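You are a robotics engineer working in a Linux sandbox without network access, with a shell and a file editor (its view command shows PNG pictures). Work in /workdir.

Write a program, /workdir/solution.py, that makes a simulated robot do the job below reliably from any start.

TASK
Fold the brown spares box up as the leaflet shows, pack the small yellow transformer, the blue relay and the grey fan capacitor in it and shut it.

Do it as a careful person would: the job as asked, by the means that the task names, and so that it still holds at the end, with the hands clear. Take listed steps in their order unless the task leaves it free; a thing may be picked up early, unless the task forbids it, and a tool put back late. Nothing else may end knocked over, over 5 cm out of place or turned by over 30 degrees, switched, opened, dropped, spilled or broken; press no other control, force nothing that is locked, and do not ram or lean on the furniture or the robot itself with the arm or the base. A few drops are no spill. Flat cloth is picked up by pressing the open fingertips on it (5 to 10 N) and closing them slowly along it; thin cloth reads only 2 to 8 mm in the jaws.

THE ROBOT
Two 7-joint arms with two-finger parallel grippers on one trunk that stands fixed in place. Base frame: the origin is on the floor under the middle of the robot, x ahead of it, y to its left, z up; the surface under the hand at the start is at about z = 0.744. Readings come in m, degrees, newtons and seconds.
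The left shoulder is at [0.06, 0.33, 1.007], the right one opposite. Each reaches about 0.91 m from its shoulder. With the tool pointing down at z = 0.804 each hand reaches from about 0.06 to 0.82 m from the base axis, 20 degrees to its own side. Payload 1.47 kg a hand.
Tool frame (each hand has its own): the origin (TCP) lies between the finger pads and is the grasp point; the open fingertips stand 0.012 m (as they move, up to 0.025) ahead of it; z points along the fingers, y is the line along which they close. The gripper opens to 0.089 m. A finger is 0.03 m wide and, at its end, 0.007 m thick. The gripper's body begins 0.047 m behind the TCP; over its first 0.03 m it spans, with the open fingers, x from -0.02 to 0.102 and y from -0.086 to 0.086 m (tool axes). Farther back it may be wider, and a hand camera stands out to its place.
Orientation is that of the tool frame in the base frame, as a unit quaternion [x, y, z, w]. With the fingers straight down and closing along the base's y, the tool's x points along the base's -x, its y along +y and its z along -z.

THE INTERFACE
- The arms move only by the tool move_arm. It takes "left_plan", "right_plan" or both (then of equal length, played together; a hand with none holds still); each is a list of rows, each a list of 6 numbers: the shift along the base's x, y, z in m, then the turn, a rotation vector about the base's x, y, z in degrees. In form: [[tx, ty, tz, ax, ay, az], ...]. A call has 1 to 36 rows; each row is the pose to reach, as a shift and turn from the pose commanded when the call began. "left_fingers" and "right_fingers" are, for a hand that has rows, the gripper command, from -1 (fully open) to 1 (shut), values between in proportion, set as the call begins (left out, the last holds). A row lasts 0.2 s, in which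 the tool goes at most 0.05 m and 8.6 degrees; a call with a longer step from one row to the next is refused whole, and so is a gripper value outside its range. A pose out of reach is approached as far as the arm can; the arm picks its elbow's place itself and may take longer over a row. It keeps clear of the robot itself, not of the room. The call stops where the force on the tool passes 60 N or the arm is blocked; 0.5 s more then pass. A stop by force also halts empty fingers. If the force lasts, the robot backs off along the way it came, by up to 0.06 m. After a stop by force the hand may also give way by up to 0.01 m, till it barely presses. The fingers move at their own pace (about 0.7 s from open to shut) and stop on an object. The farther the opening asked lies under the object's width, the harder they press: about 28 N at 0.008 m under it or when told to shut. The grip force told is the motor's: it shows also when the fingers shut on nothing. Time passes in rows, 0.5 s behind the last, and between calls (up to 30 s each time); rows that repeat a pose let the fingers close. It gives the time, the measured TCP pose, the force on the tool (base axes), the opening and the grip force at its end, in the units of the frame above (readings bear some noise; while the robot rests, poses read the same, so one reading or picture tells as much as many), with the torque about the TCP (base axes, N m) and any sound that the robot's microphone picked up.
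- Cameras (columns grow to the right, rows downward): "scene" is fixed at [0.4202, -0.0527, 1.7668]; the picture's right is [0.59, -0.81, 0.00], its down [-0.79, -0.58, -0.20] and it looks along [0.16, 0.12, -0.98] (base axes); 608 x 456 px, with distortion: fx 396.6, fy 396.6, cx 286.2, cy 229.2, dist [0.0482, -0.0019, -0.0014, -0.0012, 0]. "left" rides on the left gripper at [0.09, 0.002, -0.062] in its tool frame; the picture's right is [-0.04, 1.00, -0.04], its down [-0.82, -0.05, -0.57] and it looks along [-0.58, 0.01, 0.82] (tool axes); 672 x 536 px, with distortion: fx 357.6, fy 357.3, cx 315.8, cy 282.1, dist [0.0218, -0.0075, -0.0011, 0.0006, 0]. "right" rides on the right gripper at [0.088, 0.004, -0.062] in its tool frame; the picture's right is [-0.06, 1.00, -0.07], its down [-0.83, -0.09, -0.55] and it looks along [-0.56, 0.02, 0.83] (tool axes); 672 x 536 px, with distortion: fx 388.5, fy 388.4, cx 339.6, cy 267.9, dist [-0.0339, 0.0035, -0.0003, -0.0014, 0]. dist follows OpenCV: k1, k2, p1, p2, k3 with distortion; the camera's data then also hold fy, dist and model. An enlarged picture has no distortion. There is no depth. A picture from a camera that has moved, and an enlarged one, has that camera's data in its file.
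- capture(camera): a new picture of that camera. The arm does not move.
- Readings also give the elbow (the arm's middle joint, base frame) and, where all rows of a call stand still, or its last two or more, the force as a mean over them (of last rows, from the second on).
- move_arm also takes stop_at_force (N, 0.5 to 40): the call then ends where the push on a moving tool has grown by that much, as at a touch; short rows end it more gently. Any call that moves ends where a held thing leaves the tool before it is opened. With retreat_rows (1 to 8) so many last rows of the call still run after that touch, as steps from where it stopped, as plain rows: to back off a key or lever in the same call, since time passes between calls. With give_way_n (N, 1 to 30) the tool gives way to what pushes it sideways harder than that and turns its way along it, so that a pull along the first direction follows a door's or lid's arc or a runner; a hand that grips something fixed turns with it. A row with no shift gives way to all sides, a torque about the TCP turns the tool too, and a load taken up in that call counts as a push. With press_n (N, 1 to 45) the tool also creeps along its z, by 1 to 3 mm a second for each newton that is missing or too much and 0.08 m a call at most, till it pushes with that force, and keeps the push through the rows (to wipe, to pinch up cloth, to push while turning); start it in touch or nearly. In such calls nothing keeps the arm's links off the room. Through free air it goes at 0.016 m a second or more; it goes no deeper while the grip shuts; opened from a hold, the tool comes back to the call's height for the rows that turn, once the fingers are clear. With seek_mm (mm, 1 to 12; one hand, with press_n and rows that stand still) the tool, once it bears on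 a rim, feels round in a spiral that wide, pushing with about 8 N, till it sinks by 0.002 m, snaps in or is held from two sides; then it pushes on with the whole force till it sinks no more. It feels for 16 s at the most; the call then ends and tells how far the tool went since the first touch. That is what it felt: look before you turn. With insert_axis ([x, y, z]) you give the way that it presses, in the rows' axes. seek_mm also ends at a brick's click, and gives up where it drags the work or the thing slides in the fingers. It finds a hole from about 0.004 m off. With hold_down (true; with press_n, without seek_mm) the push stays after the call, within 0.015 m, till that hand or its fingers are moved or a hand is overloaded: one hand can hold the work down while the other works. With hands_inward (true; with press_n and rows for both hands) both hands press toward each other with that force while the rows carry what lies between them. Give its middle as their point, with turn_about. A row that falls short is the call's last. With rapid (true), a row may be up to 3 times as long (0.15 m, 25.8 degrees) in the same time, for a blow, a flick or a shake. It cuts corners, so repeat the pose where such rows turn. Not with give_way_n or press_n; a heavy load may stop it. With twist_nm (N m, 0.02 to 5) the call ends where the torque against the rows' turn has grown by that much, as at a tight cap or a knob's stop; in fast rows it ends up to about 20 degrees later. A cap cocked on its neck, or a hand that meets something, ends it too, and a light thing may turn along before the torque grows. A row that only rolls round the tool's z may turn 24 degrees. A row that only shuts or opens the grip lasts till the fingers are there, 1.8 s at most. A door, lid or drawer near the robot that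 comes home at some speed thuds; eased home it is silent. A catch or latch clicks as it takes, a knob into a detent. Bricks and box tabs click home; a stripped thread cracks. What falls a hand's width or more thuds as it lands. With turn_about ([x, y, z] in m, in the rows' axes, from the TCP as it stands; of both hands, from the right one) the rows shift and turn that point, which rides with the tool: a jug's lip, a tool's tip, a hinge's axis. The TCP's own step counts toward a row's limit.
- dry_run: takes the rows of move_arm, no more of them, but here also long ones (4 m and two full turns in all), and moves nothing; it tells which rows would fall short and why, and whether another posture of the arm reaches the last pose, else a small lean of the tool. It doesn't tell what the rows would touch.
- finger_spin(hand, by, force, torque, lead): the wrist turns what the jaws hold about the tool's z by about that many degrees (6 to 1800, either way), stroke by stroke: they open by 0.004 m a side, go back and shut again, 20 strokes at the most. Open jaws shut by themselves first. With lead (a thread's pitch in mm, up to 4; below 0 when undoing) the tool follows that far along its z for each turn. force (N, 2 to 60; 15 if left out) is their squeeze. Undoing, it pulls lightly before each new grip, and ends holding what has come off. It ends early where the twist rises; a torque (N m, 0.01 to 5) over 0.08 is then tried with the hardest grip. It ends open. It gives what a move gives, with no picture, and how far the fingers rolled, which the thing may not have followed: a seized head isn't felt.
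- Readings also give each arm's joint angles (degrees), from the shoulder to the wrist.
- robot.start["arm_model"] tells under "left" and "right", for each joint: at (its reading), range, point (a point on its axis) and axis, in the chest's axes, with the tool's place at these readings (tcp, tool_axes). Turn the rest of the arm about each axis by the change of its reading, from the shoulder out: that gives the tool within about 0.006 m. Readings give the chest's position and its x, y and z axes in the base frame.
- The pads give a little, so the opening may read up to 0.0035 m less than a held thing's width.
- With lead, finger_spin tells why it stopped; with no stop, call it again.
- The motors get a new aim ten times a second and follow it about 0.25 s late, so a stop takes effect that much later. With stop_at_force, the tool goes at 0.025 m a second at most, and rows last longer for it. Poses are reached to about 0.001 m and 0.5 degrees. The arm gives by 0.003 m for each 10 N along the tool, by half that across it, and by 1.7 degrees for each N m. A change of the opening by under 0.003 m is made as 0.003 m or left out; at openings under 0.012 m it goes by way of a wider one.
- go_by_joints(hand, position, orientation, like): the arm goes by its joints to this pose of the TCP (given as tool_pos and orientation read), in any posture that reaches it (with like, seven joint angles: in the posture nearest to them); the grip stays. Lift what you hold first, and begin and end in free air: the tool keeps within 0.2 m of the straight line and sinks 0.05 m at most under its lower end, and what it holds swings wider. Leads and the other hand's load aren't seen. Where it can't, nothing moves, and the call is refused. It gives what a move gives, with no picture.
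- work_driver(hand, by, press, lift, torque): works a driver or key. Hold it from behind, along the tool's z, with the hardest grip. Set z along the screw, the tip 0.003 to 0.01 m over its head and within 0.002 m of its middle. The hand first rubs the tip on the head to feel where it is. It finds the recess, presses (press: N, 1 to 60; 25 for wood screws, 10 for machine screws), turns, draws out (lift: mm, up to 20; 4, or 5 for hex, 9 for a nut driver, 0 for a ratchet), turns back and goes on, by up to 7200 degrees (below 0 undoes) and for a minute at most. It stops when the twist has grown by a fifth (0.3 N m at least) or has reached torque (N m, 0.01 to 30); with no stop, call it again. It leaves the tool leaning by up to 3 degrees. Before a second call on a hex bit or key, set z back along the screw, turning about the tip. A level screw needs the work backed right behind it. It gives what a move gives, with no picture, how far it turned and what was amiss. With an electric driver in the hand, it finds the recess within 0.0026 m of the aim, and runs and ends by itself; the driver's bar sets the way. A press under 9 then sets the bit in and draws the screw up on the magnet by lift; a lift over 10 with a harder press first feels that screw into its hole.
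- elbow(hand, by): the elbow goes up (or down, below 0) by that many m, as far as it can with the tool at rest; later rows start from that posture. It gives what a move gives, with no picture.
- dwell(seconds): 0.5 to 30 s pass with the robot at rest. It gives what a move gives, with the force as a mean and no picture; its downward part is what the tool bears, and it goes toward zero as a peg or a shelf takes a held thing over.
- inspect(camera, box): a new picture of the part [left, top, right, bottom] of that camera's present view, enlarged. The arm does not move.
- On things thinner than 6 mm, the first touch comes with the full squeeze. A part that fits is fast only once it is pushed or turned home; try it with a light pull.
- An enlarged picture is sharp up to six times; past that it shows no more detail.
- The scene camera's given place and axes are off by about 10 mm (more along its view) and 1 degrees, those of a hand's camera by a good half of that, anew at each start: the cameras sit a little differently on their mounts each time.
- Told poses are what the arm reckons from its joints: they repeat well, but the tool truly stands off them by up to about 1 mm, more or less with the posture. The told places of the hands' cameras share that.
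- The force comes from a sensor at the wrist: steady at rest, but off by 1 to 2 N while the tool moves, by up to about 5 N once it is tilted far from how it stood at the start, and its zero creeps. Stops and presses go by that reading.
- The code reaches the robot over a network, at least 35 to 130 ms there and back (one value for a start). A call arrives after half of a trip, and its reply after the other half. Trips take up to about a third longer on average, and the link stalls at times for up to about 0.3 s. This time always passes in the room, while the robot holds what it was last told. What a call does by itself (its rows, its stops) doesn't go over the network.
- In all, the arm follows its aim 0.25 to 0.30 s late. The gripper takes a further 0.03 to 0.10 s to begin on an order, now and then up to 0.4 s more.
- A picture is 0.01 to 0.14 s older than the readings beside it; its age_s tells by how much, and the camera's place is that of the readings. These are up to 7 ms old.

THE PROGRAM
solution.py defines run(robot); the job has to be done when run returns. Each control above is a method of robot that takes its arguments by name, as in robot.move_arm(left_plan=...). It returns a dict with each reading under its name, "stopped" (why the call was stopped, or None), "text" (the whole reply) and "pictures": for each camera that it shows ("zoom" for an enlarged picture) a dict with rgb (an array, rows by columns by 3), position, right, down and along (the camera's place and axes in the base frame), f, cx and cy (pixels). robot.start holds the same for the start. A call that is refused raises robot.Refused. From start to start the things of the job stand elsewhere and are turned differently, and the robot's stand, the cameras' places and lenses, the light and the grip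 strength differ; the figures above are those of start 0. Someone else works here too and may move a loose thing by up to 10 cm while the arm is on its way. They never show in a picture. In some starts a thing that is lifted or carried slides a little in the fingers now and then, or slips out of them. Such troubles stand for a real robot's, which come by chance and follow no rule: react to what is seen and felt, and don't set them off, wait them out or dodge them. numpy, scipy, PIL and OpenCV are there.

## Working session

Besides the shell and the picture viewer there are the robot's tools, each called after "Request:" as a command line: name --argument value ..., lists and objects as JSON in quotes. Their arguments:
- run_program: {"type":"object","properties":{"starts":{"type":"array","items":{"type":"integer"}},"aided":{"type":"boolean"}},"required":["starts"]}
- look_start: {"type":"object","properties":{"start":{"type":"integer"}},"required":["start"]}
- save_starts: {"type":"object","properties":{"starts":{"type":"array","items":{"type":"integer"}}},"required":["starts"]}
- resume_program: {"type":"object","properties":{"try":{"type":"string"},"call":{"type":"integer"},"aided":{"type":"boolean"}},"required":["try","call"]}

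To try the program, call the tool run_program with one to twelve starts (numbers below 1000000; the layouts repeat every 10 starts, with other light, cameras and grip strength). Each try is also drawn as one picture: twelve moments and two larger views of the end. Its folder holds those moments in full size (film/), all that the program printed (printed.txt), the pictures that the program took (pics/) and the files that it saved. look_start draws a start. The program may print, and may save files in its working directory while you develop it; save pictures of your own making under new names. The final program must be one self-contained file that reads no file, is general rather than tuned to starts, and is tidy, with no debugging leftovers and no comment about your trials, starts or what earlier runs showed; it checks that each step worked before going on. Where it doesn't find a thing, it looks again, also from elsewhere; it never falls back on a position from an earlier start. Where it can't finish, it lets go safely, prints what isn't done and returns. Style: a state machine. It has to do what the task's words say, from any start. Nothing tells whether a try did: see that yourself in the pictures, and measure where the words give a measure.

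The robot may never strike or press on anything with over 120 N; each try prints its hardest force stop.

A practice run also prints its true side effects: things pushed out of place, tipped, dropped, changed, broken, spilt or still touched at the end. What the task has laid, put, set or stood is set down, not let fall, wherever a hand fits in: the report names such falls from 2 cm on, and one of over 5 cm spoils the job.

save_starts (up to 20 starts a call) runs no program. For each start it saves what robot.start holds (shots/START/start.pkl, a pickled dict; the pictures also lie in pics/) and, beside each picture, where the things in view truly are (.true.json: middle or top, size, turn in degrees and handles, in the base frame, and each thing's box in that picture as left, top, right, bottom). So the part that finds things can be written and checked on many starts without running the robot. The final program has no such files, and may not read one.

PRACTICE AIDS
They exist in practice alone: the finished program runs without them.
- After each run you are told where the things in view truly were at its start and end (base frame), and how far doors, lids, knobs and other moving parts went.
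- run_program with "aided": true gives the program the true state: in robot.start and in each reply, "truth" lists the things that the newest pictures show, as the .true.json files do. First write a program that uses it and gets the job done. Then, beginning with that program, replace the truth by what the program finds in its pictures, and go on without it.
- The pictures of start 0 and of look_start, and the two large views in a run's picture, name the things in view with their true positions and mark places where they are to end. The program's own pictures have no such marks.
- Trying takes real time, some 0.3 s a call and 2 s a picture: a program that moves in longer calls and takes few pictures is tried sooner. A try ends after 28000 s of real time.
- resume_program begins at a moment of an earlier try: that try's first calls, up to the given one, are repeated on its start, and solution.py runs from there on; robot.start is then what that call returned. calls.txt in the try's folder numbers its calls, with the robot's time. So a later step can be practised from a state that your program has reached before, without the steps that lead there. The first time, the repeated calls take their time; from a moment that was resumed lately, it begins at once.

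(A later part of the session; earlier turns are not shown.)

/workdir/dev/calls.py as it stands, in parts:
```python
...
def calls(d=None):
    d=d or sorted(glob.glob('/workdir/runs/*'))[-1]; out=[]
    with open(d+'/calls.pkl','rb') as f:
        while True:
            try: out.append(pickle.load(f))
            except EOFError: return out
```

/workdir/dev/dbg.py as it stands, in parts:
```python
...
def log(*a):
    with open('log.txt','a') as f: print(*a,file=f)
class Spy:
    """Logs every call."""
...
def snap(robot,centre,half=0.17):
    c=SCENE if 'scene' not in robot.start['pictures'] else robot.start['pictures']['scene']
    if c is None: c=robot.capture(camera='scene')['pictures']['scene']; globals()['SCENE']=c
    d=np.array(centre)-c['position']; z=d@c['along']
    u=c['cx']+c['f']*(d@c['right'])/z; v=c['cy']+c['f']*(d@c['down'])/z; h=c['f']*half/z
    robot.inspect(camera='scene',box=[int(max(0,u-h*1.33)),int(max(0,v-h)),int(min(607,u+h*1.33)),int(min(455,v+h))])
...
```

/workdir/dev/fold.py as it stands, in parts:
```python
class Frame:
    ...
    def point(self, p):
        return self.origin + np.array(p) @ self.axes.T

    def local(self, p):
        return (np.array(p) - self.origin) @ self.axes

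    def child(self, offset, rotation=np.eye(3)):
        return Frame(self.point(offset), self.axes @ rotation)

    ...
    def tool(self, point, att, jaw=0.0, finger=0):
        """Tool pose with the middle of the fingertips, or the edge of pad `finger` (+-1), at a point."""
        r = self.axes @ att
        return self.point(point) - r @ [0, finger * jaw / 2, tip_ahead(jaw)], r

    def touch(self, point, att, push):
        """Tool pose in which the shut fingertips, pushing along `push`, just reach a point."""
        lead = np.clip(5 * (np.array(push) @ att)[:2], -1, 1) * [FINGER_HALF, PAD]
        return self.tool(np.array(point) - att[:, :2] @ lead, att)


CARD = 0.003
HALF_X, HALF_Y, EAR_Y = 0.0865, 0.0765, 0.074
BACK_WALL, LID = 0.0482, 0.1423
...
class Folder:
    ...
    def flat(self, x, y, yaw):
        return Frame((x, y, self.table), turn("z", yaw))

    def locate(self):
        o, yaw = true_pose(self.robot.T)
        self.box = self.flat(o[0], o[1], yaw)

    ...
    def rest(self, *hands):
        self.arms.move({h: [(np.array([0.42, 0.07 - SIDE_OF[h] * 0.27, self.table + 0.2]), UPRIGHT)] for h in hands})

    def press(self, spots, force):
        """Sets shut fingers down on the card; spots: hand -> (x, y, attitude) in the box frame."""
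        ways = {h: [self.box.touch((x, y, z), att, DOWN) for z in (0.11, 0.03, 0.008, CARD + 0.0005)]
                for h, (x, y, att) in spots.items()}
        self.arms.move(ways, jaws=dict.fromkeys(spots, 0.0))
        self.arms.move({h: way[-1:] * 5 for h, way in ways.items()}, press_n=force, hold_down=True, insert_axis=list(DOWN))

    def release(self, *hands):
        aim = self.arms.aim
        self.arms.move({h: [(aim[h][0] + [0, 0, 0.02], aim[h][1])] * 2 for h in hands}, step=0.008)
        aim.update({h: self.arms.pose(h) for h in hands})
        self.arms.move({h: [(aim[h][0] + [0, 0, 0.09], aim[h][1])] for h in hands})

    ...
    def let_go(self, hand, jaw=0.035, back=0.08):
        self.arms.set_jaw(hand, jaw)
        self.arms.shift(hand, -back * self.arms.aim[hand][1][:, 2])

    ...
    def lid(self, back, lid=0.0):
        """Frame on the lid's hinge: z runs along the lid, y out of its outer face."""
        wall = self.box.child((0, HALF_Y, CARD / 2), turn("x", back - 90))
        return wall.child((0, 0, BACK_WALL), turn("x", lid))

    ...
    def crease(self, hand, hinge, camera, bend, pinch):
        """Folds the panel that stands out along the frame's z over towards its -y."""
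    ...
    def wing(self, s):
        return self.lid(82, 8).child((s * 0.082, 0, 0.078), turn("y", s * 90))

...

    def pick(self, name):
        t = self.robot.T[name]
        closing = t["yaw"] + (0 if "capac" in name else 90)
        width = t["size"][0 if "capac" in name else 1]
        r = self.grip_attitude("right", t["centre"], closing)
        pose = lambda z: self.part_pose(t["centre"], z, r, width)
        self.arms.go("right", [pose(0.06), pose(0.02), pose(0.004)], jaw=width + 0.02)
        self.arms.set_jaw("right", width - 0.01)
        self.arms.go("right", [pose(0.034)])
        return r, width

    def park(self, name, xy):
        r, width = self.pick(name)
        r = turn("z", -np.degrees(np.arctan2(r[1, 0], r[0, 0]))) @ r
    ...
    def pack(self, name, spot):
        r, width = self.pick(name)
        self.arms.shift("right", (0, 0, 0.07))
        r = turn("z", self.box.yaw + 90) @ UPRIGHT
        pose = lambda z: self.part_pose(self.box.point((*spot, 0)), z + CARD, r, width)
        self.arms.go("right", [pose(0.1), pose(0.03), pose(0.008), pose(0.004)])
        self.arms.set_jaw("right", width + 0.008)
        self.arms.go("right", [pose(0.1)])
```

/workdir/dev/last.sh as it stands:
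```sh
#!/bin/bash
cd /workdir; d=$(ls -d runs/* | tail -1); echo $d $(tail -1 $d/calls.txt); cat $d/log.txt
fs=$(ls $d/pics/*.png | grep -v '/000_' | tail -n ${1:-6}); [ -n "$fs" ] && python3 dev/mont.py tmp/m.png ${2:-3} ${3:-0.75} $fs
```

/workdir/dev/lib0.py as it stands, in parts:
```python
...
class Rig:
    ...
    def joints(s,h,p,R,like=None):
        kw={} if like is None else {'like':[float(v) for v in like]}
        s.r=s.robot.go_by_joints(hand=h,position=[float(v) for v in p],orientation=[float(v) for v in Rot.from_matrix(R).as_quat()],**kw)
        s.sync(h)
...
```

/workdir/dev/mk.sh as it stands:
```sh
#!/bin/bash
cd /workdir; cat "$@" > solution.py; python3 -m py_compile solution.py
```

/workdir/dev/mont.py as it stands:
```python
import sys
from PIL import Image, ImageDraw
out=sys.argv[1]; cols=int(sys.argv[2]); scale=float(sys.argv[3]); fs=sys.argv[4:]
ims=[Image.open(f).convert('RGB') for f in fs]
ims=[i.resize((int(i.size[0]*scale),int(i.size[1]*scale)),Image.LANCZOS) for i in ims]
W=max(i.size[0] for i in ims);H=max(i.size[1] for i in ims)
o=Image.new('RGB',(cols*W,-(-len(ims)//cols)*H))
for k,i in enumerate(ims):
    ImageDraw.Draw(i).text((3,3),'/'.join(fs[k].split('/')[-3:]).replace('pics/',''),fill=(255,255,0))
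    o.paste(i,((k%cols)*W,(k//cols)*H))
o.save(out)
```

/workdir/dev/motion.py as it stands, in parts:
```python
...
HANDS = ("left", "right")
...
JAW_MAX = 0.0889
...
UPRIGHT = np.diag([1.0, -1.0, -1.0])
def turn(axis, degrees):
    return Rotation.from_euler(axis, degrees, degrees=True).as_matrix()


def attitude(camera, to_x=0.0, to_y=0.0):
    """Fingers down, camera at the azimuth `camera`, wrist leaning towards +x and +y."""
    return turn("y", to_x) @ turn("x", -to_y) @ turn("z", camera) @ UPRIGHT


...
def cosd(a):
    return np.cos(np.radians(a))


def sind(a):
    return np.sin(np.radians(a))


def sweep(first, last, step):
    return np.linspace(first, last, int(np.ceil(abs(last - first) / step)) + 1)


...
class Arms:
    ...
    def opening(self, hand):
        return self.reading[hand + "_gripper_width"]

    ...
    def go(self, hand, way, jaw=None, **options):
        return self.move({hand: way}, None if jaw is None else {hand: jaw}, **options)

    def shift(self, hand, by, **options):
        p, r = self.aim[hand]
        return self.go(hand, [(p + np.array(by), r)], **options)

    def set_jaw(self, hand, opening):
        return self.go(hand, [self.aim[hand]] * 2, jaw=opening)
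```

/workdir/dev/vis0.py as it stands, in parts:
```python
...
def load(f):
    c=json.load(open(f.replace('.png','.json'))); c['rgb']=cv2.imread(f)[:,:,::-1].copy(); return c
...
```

View /workdir/tmp/m.png

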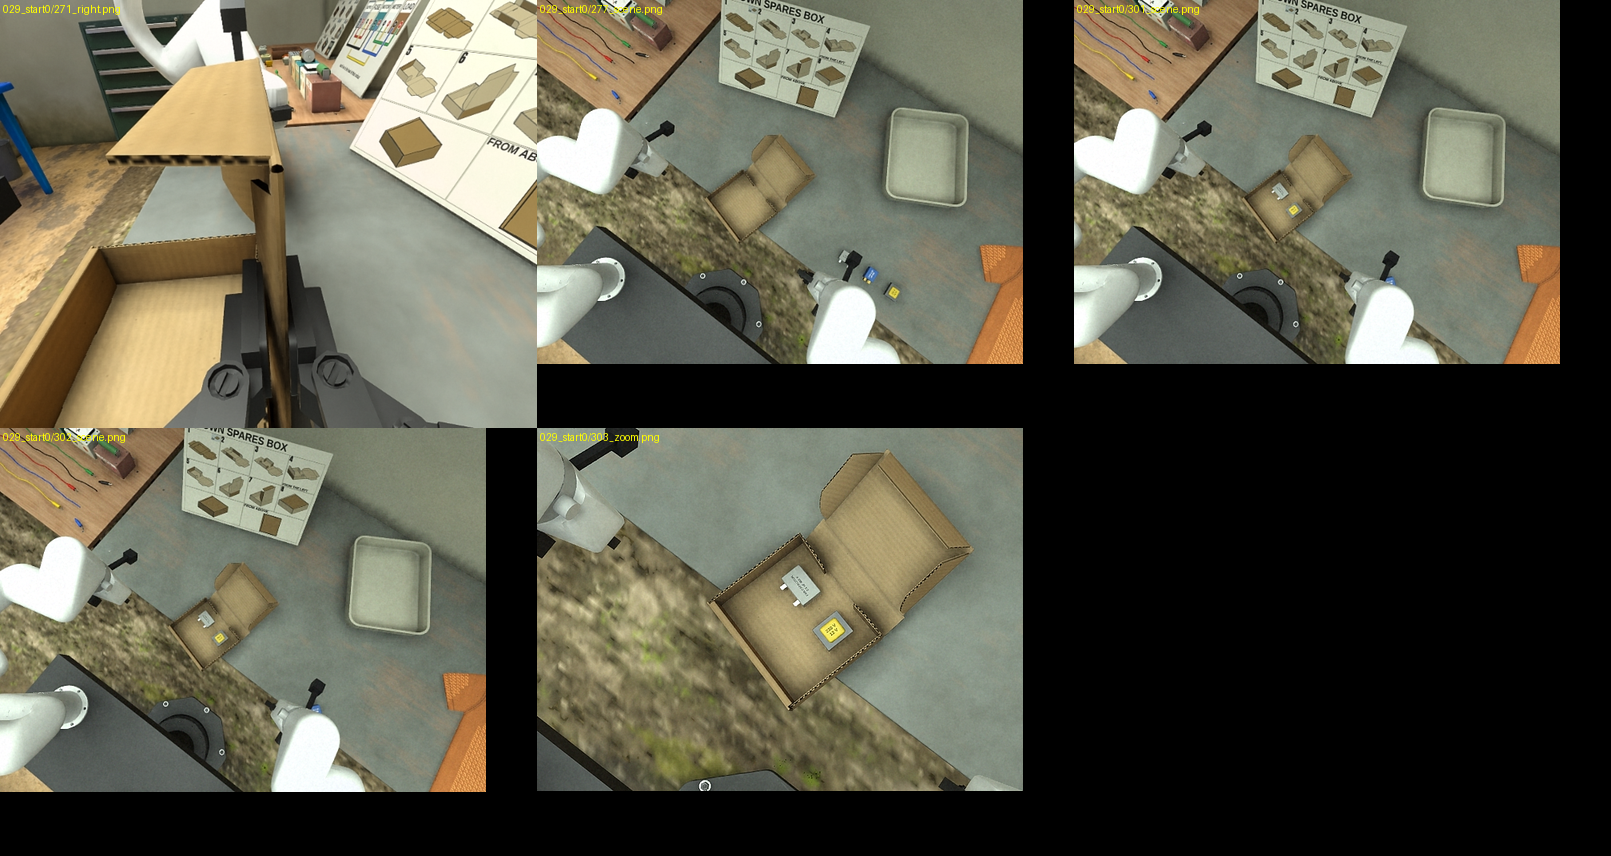

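```bash
cd /workdir
python3 - <<'E'
s=open('/workdir/dev/fold.py').read()
s=s.replace('''    def pick(self, name):
        t = self.robot.T[name]
''','''    def pick(self, name, again=True):
        self.robot.capture(camera="right")
        t = self.robot.T[name]
''').replace('''        self.arms.go("right", [pose(0.06), pose(0.02), pose(0.004)], jaw=width + 0.02)
''','''        if again:
            self.arms.go("right", [pose(0.1), pose(0.06)], jaw=width + 0.02)
            return self.pick(name, False)
        log(name, t["centre"])
        self.arms.go("right", [pose(0.06), pose(0.02), pose(0.004)], jaw=width + 0.02)
''')
s+='''
    def shut(self):
        att = attitude(180, 0, -40)
        self.arms.go("right", [self.box.touch((0, -HALF_Y - y, z), att, (0, 1, 0)) for y, z in ((0.02, 0.12), (0.02, 0.02), (0.003, 0.02))], jaw=0)
        def pose(back, lid, s=0.125, up=0.0):
            att = attitude(90, -20, np.interp(back + lid, [60, 150], [-25, 0]))
            frame = self.lid(back, lid)
            if back + lid < 90:
                return self.box.touch(self.box.local(frame.point((0, CARD / 2, LID))) + [0, 0, s - LID + up], att, (0, -1, 0))
            return self.box.touch(self.box.local(frame.point((0, CARD / 2, s))) + [0, 0, up], att, -frame.axes[:, 1] @ self.box.axes)
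        self.arms.go("left", [pose(32, 0, up=0.1), pose(32, 0)], jaw=0)
        self.arms.go("left", [pose(a, 0) for a in sweep(32, 88, 6)])
        self.arms.go("left", [pose(88, a) for a in sweep(5, 45, 5)])
        for a in (55, 65, 70, 75, 80, 85):
            self.arms.go("left", [pose(88, a)] * 2, stop_at_force=8)
            if a in (70, 80): self.robot.capture(camera="right")
        self.arms.go("left", [pose(88, 95)], stop_at_force=10, step=0.003)
        self.robot.dwell(seconds=4)
        self.arms.shift("left", (0, 0, 0.02), step=0.004)
        self.arms.shift("left", (0, 0, 0.1), step=0.01)
        self.robot.dwell(seconds=10)
        self.robot.capture(camera="right")
'''
open('/workdir/dev/fold.py','w').write(s)
E
sed -i 's/att = attitude(180, 0, -40)/att = attitude(90, 15, -40)/' dev/fold.py
cat > dev/e5.py <<'E'
def run(robot):
    robot=Spy(robot); f=Folder(robot); a=f.arms
    try:
        f.press({'left':(-0.01,-0.015,attitude(90,-10,-20))},12)
        f.let_go('right',0.088,0.08); f.rest('right'); f.release('left'); f.rest('left')
        robot.capture(camera='scene'); f.locate()
        for name,spot in (('grey fan capacitor',(-0.035,0.03)),('blue relay',(0,-0.025)),('small yellow transformer',(0.04,0.03))):
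            f.pack(name,spot)
        robot.capture(camera='scene'); f.locate()
        f.shut()
        a.shift('right',(-0.02,0,0.1)); f.rest(*HANDS)
    except Trouble as e: log('TROUBLE',e)
    snap(robot,f.box.origin,0.2)
E
dev/mk.sh dev/motion.py dev/dbg.py dev/fold.py dev/e5.py
```

```text
(no output)
```

Request:
resume_program --try "runs/029_start0" --call 218 --aided true

```text
start 0: the program ran to its end; ended at 609 s after 62 calls; force stops 0; side effects: none; picture: runs/030_start0/film.png
truly, at the start (base frame, m): brown spares box middle [0.628, 0.159, 0.745], turned 2.0 degrees; small yellow transformer middle [0.524, -0.102, 0.754], turned -86.0 degrees; brown spares box inside top [0.628, 0.161, 0.747], turned 2.0 degrees; blue relay middle [0.61, -0.086, 0.755], turned 155.0 degrees; grey fan capacitor middle [0.753, -0.02, 0.753], turned 65.0 degrees; brown spares box left side middle [0.517, 0.155, 0.745], turned to 0.0 degrees (shut 90.0, open 0.0); brown spares box left back ear middle [0.514, 0.255, 0.745], turned to 0.0 degrees (shut 90.0, open 0.0); brown spares box left front ear middle [0.521, 0.053, 0.745], turned to -0.0 degrees (shut 90.0, open 0.0); brown spares box left lid wing middle [0.521, 0.354, 0.745], turned to 0.0 degrees (shut 90.0, open 0.0); brown spares box back wall middle [0.624, 0.26, 0.745], turned to -0.0 degrees (shut 90.0, open 0.0); brown spares box inner wall middle [0.633, 0.004, 0.745], turned to 0.0 degrees (shut 90.0, open 0.0); brown spares box front wall middle [0.631, 0.058, 0.745], turned to -0.0 degrees (shut 90.0, open 0.0); brown spares box lid middle [0.621, 0.355, 0.745], turned to 0.0 degrees (shut 90.0, open 0.0); brown spares box wall top middle [0.632, 0.031, 0.745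], turned to -0.0 degrees (shut 90.0, open 0.0); brown spares box lid flap middle [0.618, 0.446, 0.745], turned to 0.0 degrees (shut 90.0, open 0.0); brown spares box right side middle [0.738, 0.163, 0.745], turned to 0.0 degrees (shut 90.0, open 0.0)
truly, at the end (base frame, m): brown spares box middle [0.546, 0.073, 0.745], turned -93.0 degrees; small yellow transformer middle [0.573, 0.032, 0.757], turned -2.0 degrees; brown spares box inside top [0.548, 0.073, 0.747], turned -93.0 degrees; blue relay middle [0.483, -0.283, 0.755], turned 140.0 degrees; grey fan capacitor middle [0.576, 0.107, 0.756], turned 88.0 degrees; brown spares box left side middle [0.55, 0.159, 0.769], turned to 90.8 degrees (shut 90.0, open 0.0); brown spares box right side middle [0.542, -0.014, 0.769], turned to 90.3 degrees (shut 90.0, open 0.0); brown spares box right front ear middle [0.47, 0.019, 0.769], turned to 89.6 degrees (shut 90.0, open 0.0); brown spares box right lid wing middle [0.637, -0.009, 0.856], turned to 103.4 degrees (shut 90.0, open 0.0); brown spares box left lid wing middle [0.654, 0.166, 0.856], turned to 29.2 degrees (shut 90.0, open 0.0); brown spares box wall top middle [0.472, 0.076, 0.794], turned to 84.2 degrees (shut 90.0, open 0.0); brown spares box front wall middle [0.469, 0.076, 0.769], turned to 89.4 degrees (shut 90.0, open 0.0); brown spares box inner wall middle [0.476, 0.076, 0.77], turned to 94.9 degrees (shut 90.0, open 0.0); brown spares box right back ear middle [0.616, 0.01, 0.769], turned to 91.3 degrees (shut 90.0, open 0.0); brown spares box left back ear middle [0.62, 0.128, 0.769], turned to 93.0 degrees (shut 90.0, open 0.0); brown spares box lid flap middle [0.642, 0.068, 0.923], turned to 92.3 degrees (shut 90.0, open 0.0)
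truly, parts that move: brown spares box left side turns from 90 (shut) to 0 (open) degrees: 0 at the start, 0 to 90.8 on the way, 90.8 at the end; brown spares box left back ear turns from 90 (shut) to 0 (open) degrees: 0 at the start, 0 to 93 on the way, 93 at the end; brown spares box left front ear turns from 90 (shut) to 0 (open) degrees: -0 at the start, -0 to 89.6 on the way, 89.6 at the end; brown spares box left lid wing turns from 90 (shut) to 0 (open) degrees: 0 at the start, 0 to 110.7 on the way, 29.2 at the end; brown spares box back wall turns from 90 (shut) to 0 (open) degrees: -0 at the start, -0 to 90.6 on the way, 47.3 at the end; brown spares box inner wall turns from 90 (shut) to 0 (open) degrees: 0 at the start, 0 to 94.9 on the way, 94.9 at the end; brown spares box front wall turns from 90 (shut) to 0 (open) degrees: -0 at the start, -0 to 89.5 on the way, 89.4 at the end; brown spares box lid turns from 90 (shut) to 0 (open) degrees: 0 at the start, -0.4 to 72.9 on the way, 40 at the end
```

```bash
cd /workdir && dev/last.sh 5 3 0.8
```

```text
runs/030_start0 280 609.3 s inspect
1 moveL t504 LS90 RS90 RFE90 RBE92 FW89 WT84 IW95 BW82 LID8 FL94 RW172 box(546,74,746)y-92t1 Gr7.6/28N
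2 moveL t506 BW84 LID6 FL93 box(548,74,745)y-92t0 Fl(-1.3,1.8,10.2) Fr(0.6,-0.1,-3.2) Gr7.3/28N
3 moveR t509 BW70 LID4 RW104 Fl(-0.8,1.9,11.8)
4 moveR t510 BW39 LID0 Fl(-0.9,1.9,12.0)
5 moveR t514 LW62 box(548,73,745)y-92t0 Fl(-0.6,1.4,12.0)
6 moveL t515 box(547,74,745)y-92t0
7 moveL t517
8 moveL t519
9 capt t-1 LBE93
10 capt t-1
11 moveR t521
12 capt t-1
grey fan capacitor [0.534, -0.241, 0.753]
13 moveR t522
14 moveR t524 Gr48.5/25N
15 moveR t524 Gr48.5/25N
16 moveR t526 Gr48.5/25N
17 moveR t529 Gr48.5/25N
18 moveR t530
19 moveR t532
20 capt t-1 LFE90
21 moveR t536
22 capt t-1
blue relay [0.535, -0.32, 0.755]
23 moveR t537
24 moveR t539
25 moveR t540
26 moveR t542
27 moveR t545
28 moveR t546
29 moveR t548
30 capt t-1
31 moveR t551
32 capt t-1
small yellow transformer [0.534, -0.4, 0.754]
33 moveR t553
34 moveR t554 Gr36.0/28N
35 moveR t555 Fr(-0.2,0.5,-1.5) Gr36.0/28N
36 moveR t556 Fr(-0.3,0.1,-2.3) Gr36.0/28N
37 moveR t561 Fr(0.0,0.4,-1.7) Gr36.0/27N
38 moveR t562
39 moveR t563
40 capt t-1
41 moveR t566
42 moveL t570 FW90 BW36 FL100 box(543,75,745)y-92t0 Fl(5.1,0.6,3.8) Fr(-3.5,0.1,0.3)
43 moveL t573 FW89 BW85 LID6 FL93 box(546,74,745)y-92t0
44 moveL t575 BW91 LID41 RW103 box(545,73,745)y-93t0 Fl(1.3,0.1,1.1)
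45 moveL t577 LID50 LW46 Fl(1.7,0.8,1.8)
46 moveL t579 LS91 LID61 LW29 Fl(0.4,0.2,2.3)
47 moveL t580 LID66 FL92 LW22 Fl(1.5,-0.9,2.0)
48 capt t-1
49 moveL t581 LID71 LW15 Fl(0.9,0.8,1.8) NEAR12:knuckle1/cam
50 moveL t583 BW90 LID73 LW12 Fl(1.3,0.6,2.8) NEAR3:body/cam STOP row 2 (left hand): the force on the tool changed by as much as was as
51 capt t-1
52 moveL t584 BW91 Fl(0.9,0.7,3.5) NEAR-7:body/cam STOP row 1 (left hand): the force on the tool changed by as much as was as
53 moveL t586 Fl(1.0,0.5,3.4) NEAR-15:body/cam STOP row 5 (left hand): the force on the tool changed by as much as was as
54 dwel t590 Fl(1.2,0.5,3.3)
55 moveL t592 BW90 LID65 LW23 NEAR10:knuckle1/cam
56 moveL t595 BW47 LID40 LW29 box(546,73,745)y-93t0 NEAR10:pad1/cam
57 dwel t605
58 capt t-1
59 moveR t607
60 moveLR t609
61 capt t-1 RBE91
62 insp t-1
```

View /workdir/tmp/m.png

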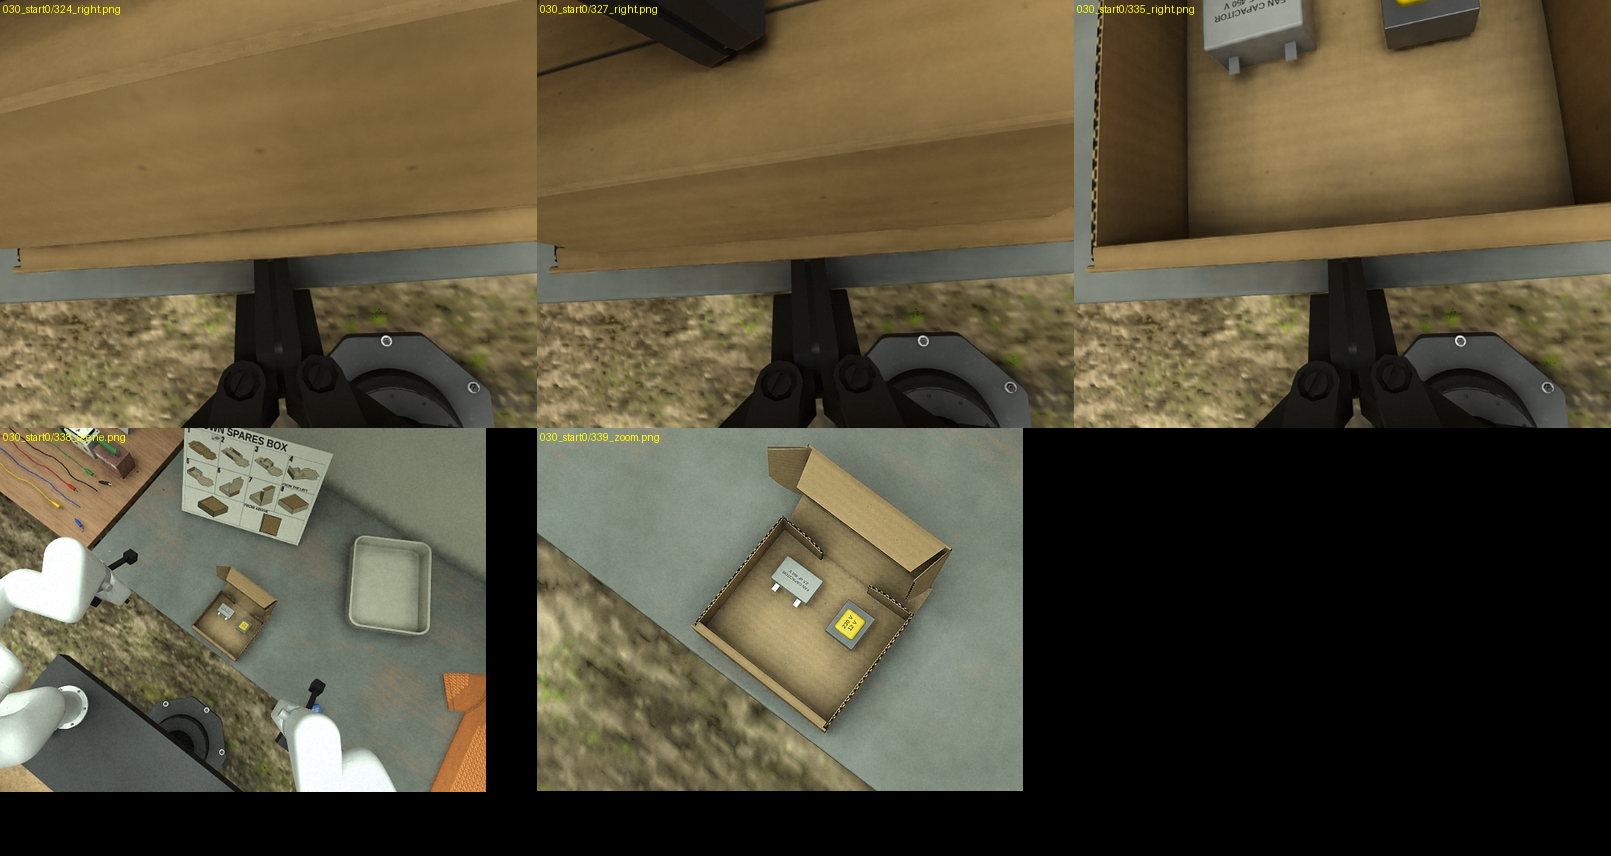

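```bash
cd /workdir
python3 - <<'E'
s=open('/workdir/dev/fold.py').read()
i=s.index('    def shut(self):')
s=s[:i]+'''    def front_grip(self, z=0.028, lean=25):
        return self.box.tool((0, -0.073, z), attitude(0, -lean), 0.009)

    def carry(self, hand, pose, goal):
        way = []
        for place in np.linspace(np.r_[self.box.origin[:2], self.box.yaw], goal, 16):
            self.box = self.flat(*place)
            way.append(pose())
        self.arms.go(hand, way, step=0.02, angle=5)

    def fold_lid_panels(self):
        across = lambda z: self.wing(1).tool((0, 0, z), attitude(180), CARD)
        self.arms.go("right", [across(0.07), across(-0.02)], jaw=0.05)
        self.arms.set_jaw("right", 0)
        self.let_go("left", back=0.075)
        self.crease("left", self.lid(82, 8).child((-0.02, 0, LID)), 0, 125, True)
        self.robot.dwell(seconds=3)
        self.let_go("left", JAW_MAX, 0.07)
        self.arms.shift("left", (0, 0.16, 0))
        self.crease("left", self.wing(-1), 0, 125, True)
        self.let_go("right", back=0.075)
        self.crease("right", self.wing(1), 180, 125, True)
        self.robot.dwell(seconds=3)
        self.let_go("right", JAW_MAX, 0.08)
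        self.arms.shift("right", (-0.06, 0, 0.02))
        self.arms.go("right", [self.front_grip(0.11, -10), self.front_grip(0.028, -10)], jaw=0.04)
        self.arms.set_jaw("right", 0)
        self.let_go("left", JAW_MAX, 0.08)
        self.arms.shift("left", (-0.1, 0.05, 0.05))
        self.rest("left")
        self.carry("right", lambda: self.front_grip(0.028, -10), (self.edge + 0.11, 0.07, -10))
        self.let_go("right")

    def shut(self):
        att = attitude(0, -10, -40)
        self.arms.go("right", [self.box.touch((0, -HALF_Y - y, z), att, (0, 1, 0)) for y, z in ((0.02, 0.12), (0.02, 0.025), (0.002, 0.025))], jaw=0)
        def pose(back, lid, s=0.128, up=0.0):
            att = attitude(90, -15, np.interp(back + lid, [90, 150], [0, 10]))
            frame = self.lid(back, lid)
            if back + lid < 90:
                return self.box.touch(self.box.local(frame.point((0, CARD / 2, LID))) + [0, 0, s - LID + up], att, (0, -1, 0))
            return self.box.touch(self.box.local(frame.point((0, CARD / 2, s))) + [0, 0, up], att, -frame.axes[:, 1] @ self.box.axes)
        self.arms.go("left", [pose(30, 0, 0.155, up=0.1), pose(30, 0, 0.155)], jaw=0)
        self.arms.go("left", [pose(a, 0) for a in sweep(40, 88, 6)])
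        self.arms.go("left", [pose(88, a) for a in sweep(5, 45, 5)])
        for a in (55, 65, 70, 75, 80, 85):
            if self.arms.go("left", [pose(88, a)] * 2, stop_at_force=8): break
        self.arms.go("left", [pose(88, 95)], stop_at_force=10, step=0.003)
        self.robot.dwell(seconds=4)
        self.arms.shift("left", (0, 0, 0.02), step=0.004)
        self.arms.shift("left", (0, 0, 0.1), step=0.01)
        self.robot.dwell(seconds=10)
        self.robot.capture(camera="right")
'''
s=s.replace('r = turn("z", self.box.yaw + 90) @ UPRIGHT','r = turn("z", self.box.yaw) @ UPRIGHT')
s=s.replace('''        self.arms.go("right", [pose(0.034)])
        return r, width''','''        self.arms.go("right", [pose(0.034)])
        if self.arms.opening("right") < width - 0.006:
            self.arms.go("right", [pose(0.15)], jaw=JAW_MAX)
            return self.pick(name)
        return r, width''')
open('/workdir/dev/fold.py','w').write(s)
E
cat > dev/e5.py <<'E'
def run(robot):
    robot=Spy(robot); f=Folder(robot); a=f.arms
    try:
        f.box=f.flat(f.edge+0.09,0.07,-90)
        f.fold_lid_panels()
        robot.capture(camera='scene'); f.locate()
        for name,spot in (('grey fan capacitor',(0.035,0.02)),('blue relay',(-0.035,-0.025)),('small yellow transformer',(-0.035,0.03))):
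            f.pack(name,spot)
        robot.capture(camera='scene'); f.locate()
        f.shut()
        a.shift('right',(0,-0.03,0.1)); f.rest(*HANDS); robot.dwell(seconds=20)
    except Trouble as e: log('TROUBLE',e)
    snap(robot,f.box.origin,0.2)
E
dev/mk.sh dev/motion.py dev/dbg.py dev/fold.py dev/e5.py
```

```text
(no output)
```

Request:
resume_program --try "runs/028_start0" --call 182 --aided true

```text
start 0: the program ran to its end; ended at 525 s after 44 calls; force stops 0; side effects: spares lid is still touched; spares left dust is still touched; picture: runs/031_start0/film.png
truly, at the start (base frame, m): brown spares box middle [0.628, 0.159, 0.745], turned 2.0 degrees; small yellow transformer middle [0.524, -0.102, 0.754], turned -86.0 degrees; brown spares box inside top [0.628, 0.161, 0.747], turned 2.0 degrees; blue relay middle [0.61, -0.086, 0.755], turned 155.0 degrees; grey fan capacitor middle [0.753, -0.02, 0.753], turned 65.0 degrees; brown spares box left side middle [0.517, 0.155, 0.745], turned to 0.0 degrees (shut 90.0, open 0.0); brown spares box left back ear middle [0.514, 0.255, 0.745], turned to 0.0 degrees (shut 90.0, open 0.0); brown spares box left front ear middle [0.521, 0.053, 0.745], turned to -0.0 degrees (shut 90.0, open 0.0); brown spares box left lid wing middle [0.521, 0.354, 0.745], turned to 0.0 degrees (shut 90.0, open 0.0); brown spares box back wall middle [0.624, 0.26, 0.745], turned to -0.0 degrees (shut 90.0, open 0.0); brown spares box inner wall middle [0.633, 0.004, 0.745], turned to 0.0 degrees (shut 90.0, open 0.0); brown spares box front wall middle [0.631, 0.058, 0.745], turned to -0.0 degrees (shut 90.0, open 0.0); brown spares box lid middle [0.621, 0.355, 0.745], turned to 0.0 degrees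 (shut 90.0, open 0.0); brown spares box wall top middle [0.632, 0.031, 0.745], turned to -0.0 degrees (shut 90.0, open 0.0); brown spares box lid flap middle [0.618, 0.446, 0.745], turned to 0.0 degrees (shut 90.0, open 0.0); brown spares box right side middle [0.738, 0.163, 0.745], turned to 0.0 degrees (shut 90.0, open 0.0)
truly, at the end (base frame, m): brown spares box middle [0.54, 0.066, 0.745], turned -90.0 degrees; small yellow transformer middle [0.534, -0.4, 0.754], turned 0.0 degrees; brown spares box inside top [0.542, 0.066, 0.747], turned -90.0 degrees; blue relay middle [0.535, -0.32, 0.755], turned 180.0 degrees; grey fan capacitor middle [0.534, -0.241, 0.753], turned 90.0 degrees; brown spares box left lid wing middle [0.624, 0.166, 0.868], turned to -0.5 degrees (shut 90.0, open 0.0); brown spares box lid middle [0.624, 0.066, 0.865], turned to 8.3 degrees (shut 90.0, open 0.0); brown spares box wall top middle [0.467, 0.066, 0.794], turned to 84.2 degrees (shut 90.0, open 0.0); brown spares box lid flap middle [0.605, 0.066, 0.932], turned to 100.2 degrees (shut 90.0, open 0.0); brown spares box left back ear middle [0.612, 0.126, 0.769], turned to 92.4 degrees (shut 90.0, open 0.0); brown spares box inner wall middle [0.47, 0.066, 0.77], turned to 94.9 degrees (shut 90.0, open 0.0); brown spares box right front ear middle [0.467, 0.009, 0.769], turned to 89.6 degrees (shut 90.0, open 0.0); brown spares box front wall middle [0.463, 0.066, 0.77], turned to 89.4 degrees (shut 90.0, open 0.0); brown spares box back wall middle [0.62, 0.066, 0.769], turned to 81.5 degrees (shut 90.0, open 0.0); brown spares box left side middle [0.54, 0.153, 0.77], turned to 90.2 degrees (shut 90.0, open 0.0); brown spares box right side middle [0.54, -0.02, 0.769],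 turned to 90.3 degrees (shut 90.0, open 0.0)
truly, parts that move: brown spares box left side turns from 90 (shut) to 0 (open) degrees: 0 at the start, 0 to 90.3 on the way, 90.2 at the end; brown spares box left back ear turns from 90 (shut) to 0 (open) degrees: 0 at the start, 0 to 93.4 on the way, 92.4 at the end; brown spares box left front ear turns from 90 (shut) to 0 (open) degrees: -0 at the start, -0 to -0 on the way, -0 at the end; brown spares box left lid wing turns from 90 (shut) to 0 (open) degrees: 0 at the start, -5.3 to 11.4 on the way, -0.5 at the end; brown spares box back wall turns from 90 (shut) to 0 (open) degrees: -0 at the start, -0 to 83.2 on the way, 81.5 at the end; brown spares box inner wall turns from 90 (shut) to 0 (open) degrees: 0 at the start, 0 to 94.9 on the way, 94.9 at the end; brown spares box front wall turns from 90 (shut) to 0 (open) degrees: -0 at the start, -0 to 89.4 on the way, 89.4 at the end; brown spares box lid turns from 90 (shut) to 0 (open) degrees: 0 at the start, -0.2 to 9.9 on the way, 8.3 at the end
```

```bash
cd /workdir && dev/last.sh 3 3 0.9 | sed -E 's/ G[lr][0-9.]+\/[0-9]+N//g' | grep -vE '^[0-9]+ [a-zA-Z]+ t-?[0-9]+$'
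```

```text
runs/031_start0 226 525.0 s inspect
1 moveR t427 LS90 RS90 LBE93 RBE92 WT84 IW95 BW82 LID8 LW2 box(546,69,745)y-90t0
2 moveR t429 box(545,69,745)y-90t0
4 moveL t431 FW89 box(544,69,745)y-90t0
5 moveL t433 box(545,69,745)y-90t0
6 moveL t436 BW83 FL32 RW2 box(541,67,745)y-88t0 Fl(4.4,1.1,1.2) Fr(-4.0,0.2,0.6)
7 moveL t438 BW80 LID10 FL119 RW1 box(543,68,745)y-90t0 Fl(0.2,0.4,3.4)
8 dwel t442 FL120 box(542,68,745)y-90t0 Fl(-0.1,0.8,3.2)
9 moveL t444 BW81 LID9 FL68 RW0 box(543,69,745)y-90t0
10 moveL t449 FL137 box(544,69,745)y-90t0 Fl(-0.3,0.6,2.1)
11 moveL t450 LID8 FL148 LW1 box(546,69,745)y-91t0 Fl(-2.2,0.2,0.7) Fr(2.6,0.2,-0.1)
12 moveL t451 FL157 RW-1 box(545,70,745)y-91t0 Fl(-1.5,1.2,1.3) Fr(1.8,-0.3,-0.4)
13 moveL t452 BW82 FL172 RW0 box(543,69,745)y-90t0
14 dwel t456 Fl(2.2,0.0,0.0) Fr(-1.9,0.6,0.7)
15 moveL t458 FL100 box(544,69,745)y-90t0
19 moveL t468 LW11 RW5 box(536,59,745)y-84t0 Fl(2.8,3.4,0.3) Fr(-3.5,-2.8,1.0)
20 moveL t470 LW3 RW14 box(526,42,745)y-74t0 Fl(3.7,5.0,0.9) Fr(-4.0,-4.5,0.7)
21 dwel t474 Fl(3.8,4.9,0.7) Fr(-4.1,-4.5,0.8)
22 moveL t476 LBE92 BW81 LID9 LW0 RW1 box(544,69,745)y-90t0
23 moveL t480 RW0 box(543,69,745)y-90t0
25 moveL t483 box(544,68,745)y-90t0 Fl(0.1,3.1,1.0) Fr(-0.1,-2.3,0.2)
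26 moveL t484 LID8 LW-5 RW1 box(542,68,745)y-89t0 Fl(1.4,2.9,1.0) Fr(-1.4,-2.4,0.3)
27 moveR t486 BW82 box(540,66,745)y-90t0
29 moveR t490 box(541,66,745)y-90t0
30 moveR t493 LW-1 RW13 box(535,74,745)y-94t0 Fl(-4.2,4.0,2.0) Fr(4.2,-3.8,-0.5)
31 moveR t496 RBE91 BW81 LW10 RW2 box(524,89,745)y-103t0 Fl(-6.2,5.1,2.7) Fr(6.0,-5.7,-0.3)
32 dwel t499 box(524,90,745)y-103t0 Fl(-6.1,5.5,2.5) Fr(6.0,-5.6,-0.1)
33 moveR t502 LID9 LW1 RW1 box(540,67,745)y-90t0
34 moveR t506 LID8 LW-1 box(540,66,745)y-90t0
36 moveR t508 LID9 box(541,70,745)y-90t0 Fl(-0.8,4.1,1.6) Fr(0.3,-4.5,-0.1)
37 moveR t510 LW0 RW3 box(542,70,745)y-90t0 Fl(0.1,4.6,1.6) Fr(-0.5,-4.7,0.3)
38 dwel t514 Fl(0.3,4.7,1.5) Fr(-1.0,-4.8,0.5)
39 moveR t516 RW1 box(541,70,745)y-90t0 Fl(-0.3,4.7,1.7) Fr(0.2,-4.6,0.6)
40 moveR t517 BW82 LID8 box(540,66,745)y-90t0 Fl(-0.5,-0.3,1.4)
42 moveR t525 SHORT r row 19 (row 19: joint 1 at its end (1 is at the shoulder); short by 0.006 m and 4.0 degrees)
TROUBLE right hand out of reach, approached as far as the arm can: row 19 (row 19: joint 1 at its end (1 is at the shoulder); short by 0.006 m and 4.0 degrees)
```

View /workdir/tmp/m.png

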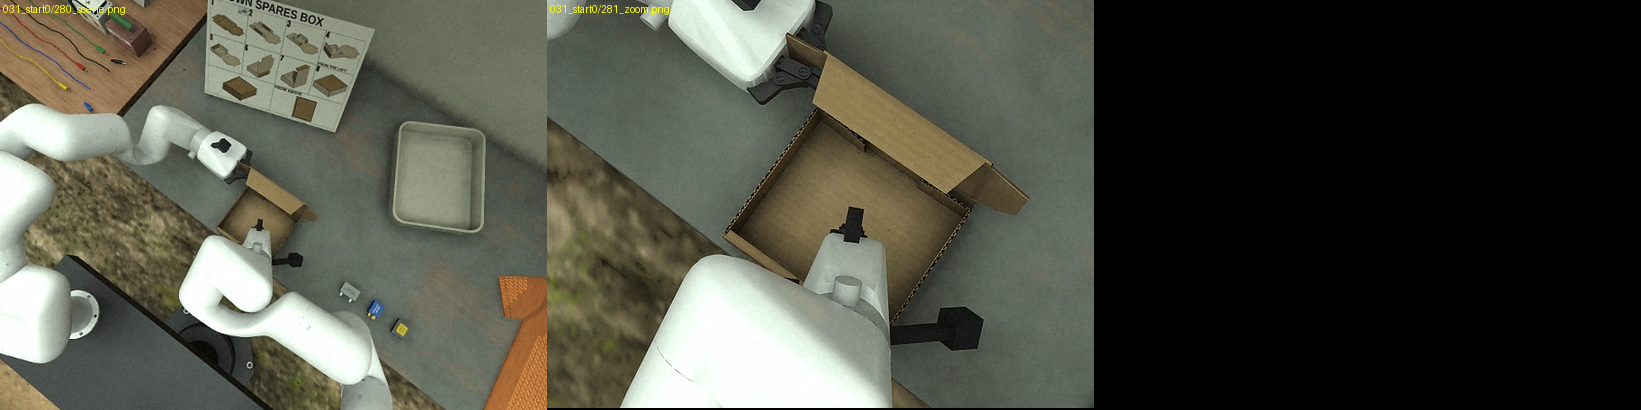

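```bash
cd /workdir && cat > dev/joints.py <<'E'
import pickle,sys,numpy as np
np.set_printoptions(precision=2,suppress=True,linewidth=200)
f=open(sys.argv[1]+'/calls.pkl','rb'); h=sys.argv[2]; i=0; last=None
while True:
    try: n,kw,r=pickle.load(f)
    except EOFError: break
    i+=1
    if h+'_joint angles' in r:
        q=np.array(r[h+'_joint angles'])
        if last is None or abs(q-last).max()>float(sys.argv[3]): print(i,q.round().astype(int),np.array(r[h+'_tool_pos']),np.array(r[h+'_elbow'])); last=q
E
python3 dev/joints.py runs/031_start0 right 8; echo; python3 dev/joints.py runs/030_start0 right 15;echo; python3 dev/joints.py runs/028_start0 right 15; echo; python3 dev/joints.py runs/031_start0 left 15;  python3 - <<'E'
import pickle
s=pickle.load(open('/workdir/shots/0/start.pkl','rb'))
for h in ('left','right'):
    print(h, {k:(v if k!='joints' else None) for k,v in s['arm_model'][h].items()})
    for j in s['arm_model'][h].get('joints',[]): print(j)
E
```

```text
1 [ 139  -84 -109   98   29   39 -122] [ 0.63 -0.02  0.87] [ 0.31 -0.48  1.02]
28 [ 131  -81 -111   99   28   47 -121] [ 0.63 -0.09  0.87] [ 0.29 -0.52  1.03]
31 [ 134  -83 -108  106   30   36 -124] [ 0.6  -0.03  0.87] [ 0.3  -0.51  1.02]
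33 [ 129  -81 -110  104   28   44 -122] [ 0.61 -0.08  0.87] [ 0.28 -0.53  1.03]
34 [ 139  -84 -109   98   29   39 -122] [ 0.63 -0.01  0.87] [ 0.32 -0.48  1.02]
41 [ 122  -78 -108  116   32   40 -125] [ 0.57 -0.08  0.89] [ 0.26 -0.55  1.05]
42 [175 -68 -91  99  88 -73 -17] [0.49 0.04 0.88] [ 0.34 -0.3   1.12]

1 [  35   56  -35   95  119  104 -138] [ 0.63 -0.    0.87] [ 0.29 -0.2   1.14]
5 [ 38 -16 -17 137  -5  58  24] [ 0.42 -0.2   0.94] [ 0.04 -0.36  1.3 ]
11 [ 32  15 -21 125   8  42   4] [ 0.53 -0.24  0.83] [ 0.18 -0.28  1.28]
17 [ 46  55 -10  67  10  59  37] [0.58 0.11 0.77] [ 0.25 -0.14  1.13]
21 [ 27  14 -26 126   9  42  -6] [ 0.53 -0.32  0.83] [ 0.17 -0.3   1.28]
27 [ 49  42 -10  91   9  48  38] [0.52 0.08 0.78] [ 0.22 -0.16  1.19]
31 [ 21  15 -30 125  11  42 -16] [ 0.53 -0.4   0.83] [ 0.18 -0.31  1.28]
37 [ 45  45 -12  86  11  51  31] [0.58 0.03 0.78] [ 0.24 -0.17  1.18]
41 [106  50 -63 130 -48 -14 124] [0.44 0.08 0.77] [ 0.04 -0.09  1.18]
59 [117  23 -69 134 -52   5 114] [0.42 0.08 0.87] [ 0.04 -0.19  1.27]
60 [ 96 -43 -65 134 -40  73  53] [ 0.42 -0.2   0.94] [ 0.13 -0.51  1.24]

1 [48 42 -9 93 18 40 31] [0.53 0.09 0.77] [ 0.22 -0.16  1.19]
5 [ 43 -16 -21 136  -7  59  26] [ 0.42 -0.2   0.94] [ 0.05 -0.37  1.3 ]
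10 [  29   60  -38   90  116  110 -136] [ 0.65 -0.07  0.87] [ 0.32 -0.23  1.12]

1 [ 22  30   1  80   0  70 -67] [0.63 0.09 0.94] [0.24 0.26 1.23]
17 [ 11  19  -3  88   1  73 -82] [0.62 0.25 0.99] [0.2  0.31 1.27]
18 [ -23   55   15   85   71   90 -138] [0.65 0.21 0.87] [0.31 0.42 1.13]
20 [ -23   47   17  101   74   86 -145] [0.6  0.17 0.87] [0.29 0.41 1.17]
left {'at': [72.0, -26.19, -42.89, 125.03, -18.06, 75.5, -143.08], 'range': [[-175.0, 175.0], [-116.0, 118.0], [-175.0, 175.0], [-3.0, 181.0], [-175.0, 175.0], [-95.0, 178.0], [-175.0, 175.0]], 'point': [[0.06, 0.33, 0.0], [0.06, 0.33, 0.0], [0.02, 0.453, 0.2629], [0.0647, 0.4312, 0.2799], [0.3592, 0.2405, 0.2655], [0.3592, 0.2405, 0.2655], [0.42, 0.1949, 0.1685]], 'axis': [[0.0, 0.0, -1.0], [0.951, 0.309, 0.0], [0.1364, -0.4197, -0.8973], [0.508, 0.8073, -0.3004], [-0.7747, 0.5807, 0.2503], [0.5997, 0.8002, -0.0002], [0.0001, 0.0002, 1.0]], 'slides': [False, False, False, False, False, False, False], 'tcp': [0.42, 0.1949, 0.0187], 'tool_axes': [[-1.0, -0.0013, 0.0001], [-0.0013, 1.0, -0.0002], [-0.0001, -0.0002, -1.0]]}
right {'at': [66.37, -16.82, -37.4, 121.83, -10.66, 71.93, -146.53], 'range': [[-175.0, 175.0], [-116.0, 118.0], [-175.0, 175.0], [-3.0, 181.0], [-175.0, 175.0], [-95.0, 178.0], [-175.0, 175.0]], 'point': [[0.06, -0.33, 0.0], [0.06, -0.33, 0.0], [0.026, -0.4077, 0.2805], [0.0712, -0.3839, 0.2925], [0.3704, -0.2031, 0.259], [0.3704, -0.2031, 0.259], [0.4338, -0.1611, 0.162]], 'axis': [[0.0, 0.0, 1.0], [-0.9161, 0.4009, 0.0], [-0.116, -0.2651, 0.9572], [-0.4947, 0.8511, 0.1758], [0.793, 0.5248, -0.3095], [-0.5519, 0.8339, -0.0001], [0.0007, 0.0003, -1.0]], 'slides': [False, False, False, False, False, False, False], 'tcp': [0.4339, -0.1611, 0.0122], 'tool_axes': [[-1.0, -0.0006, -0.0007], [-0.0006, 1.0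, 0.0003], [0.0007, 0.0003, -1.0]]}
```

```bash
cd /workdir
cat > dev/e5.py <<'E'
def pinch(f,hand,hinge,camera,first=30):
    att = attitude(camera); jaw=0.04
    def spot(a, r=0.03):
        push = np.array([0, -cosd(a), -sind(a)])
        return np.array([0, -r * sind(a), r * cosd(a)]) - push * CARD / 2
    pad = lambda a, r=0.03: hinge.tool(spot(a, r), att, jaw, finger=round(cosd(camera)))
    f.arms.go(hand, [pad(30, 0.06)] * 3 + [pad(a) for a in sweep(45, 135, 8)] + [pad(140, 0.033)], jaw=jaw)
    f.arms.set_jaw(hand, 0.02)
    f.arms.go(hand, [hinge.tool((0, -0.003, -0.035), att, 0.006)])
    f.arms.set_jaw(hand, 0)
def run(robot):
    robot=Spy(robot); f=Folder(robot); a=f.arms
    try:
        f.box=f.flat(f.edge+0.09,0.07,-90)
        pinch(f,'left',f.wing(-1),0)
        f.let_go("right", JAW_MAX, 0.08); f.rest('right')
        a.go("right", [f.front_grip(0.11, 0), f.front_grip(0.028, 0)], jaw=0.04)
        a.set_jaw("right", 0)
        f.let_go("left", JAW_MAX, 0.08)
        f.rest("left")
        f.carry("right", lambda: f.front_grip(0.028, 0), (f.edge + 0.11, 0.07, -10))
        pinch(f,'left',f.lid(42,0).child((0,0,LID)),0); robot.dwell(seconds=3); f.let_go("left", JAW_MAX, 0.08); f.rest('left')
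        f.let_go("right")
        robot.capture(camera='scene'); f.locate()
        for name,spot in (('grey fan capacitor',(0.035,0.02)),('blue relay',(-0.035,-0.025)),('small yellow transformer',(-0.035,0.03))):
            f.pack(name,spot)
        robot.capture(camera='scene'); f.locate()
        f.shut()
        a.shift('right',(0,-0.03,0.1)); f.rest(*HANDS); robot.dwell(seconds=20)
    except Trouble as e: log('TROUBLE',e)
    snap(robot,f.box.origin,0.2)
E
dev/mk.sh dev/motion.py dev/dbg.py dev/fold.py dev/e5.py
cat > dev/brief.sh <<'E'
#!/bin/bash
/workdir/dev/last.sh "$@" | sed -E 's/ G[lr][0-9.]+\/[0-9]+N//g' | grep -vE '^[0-9]+ [a-zA-Z_]+ t-?[0-9]+$'
E
chmod +x dev/brief.sh
```

```text
(no output)
```

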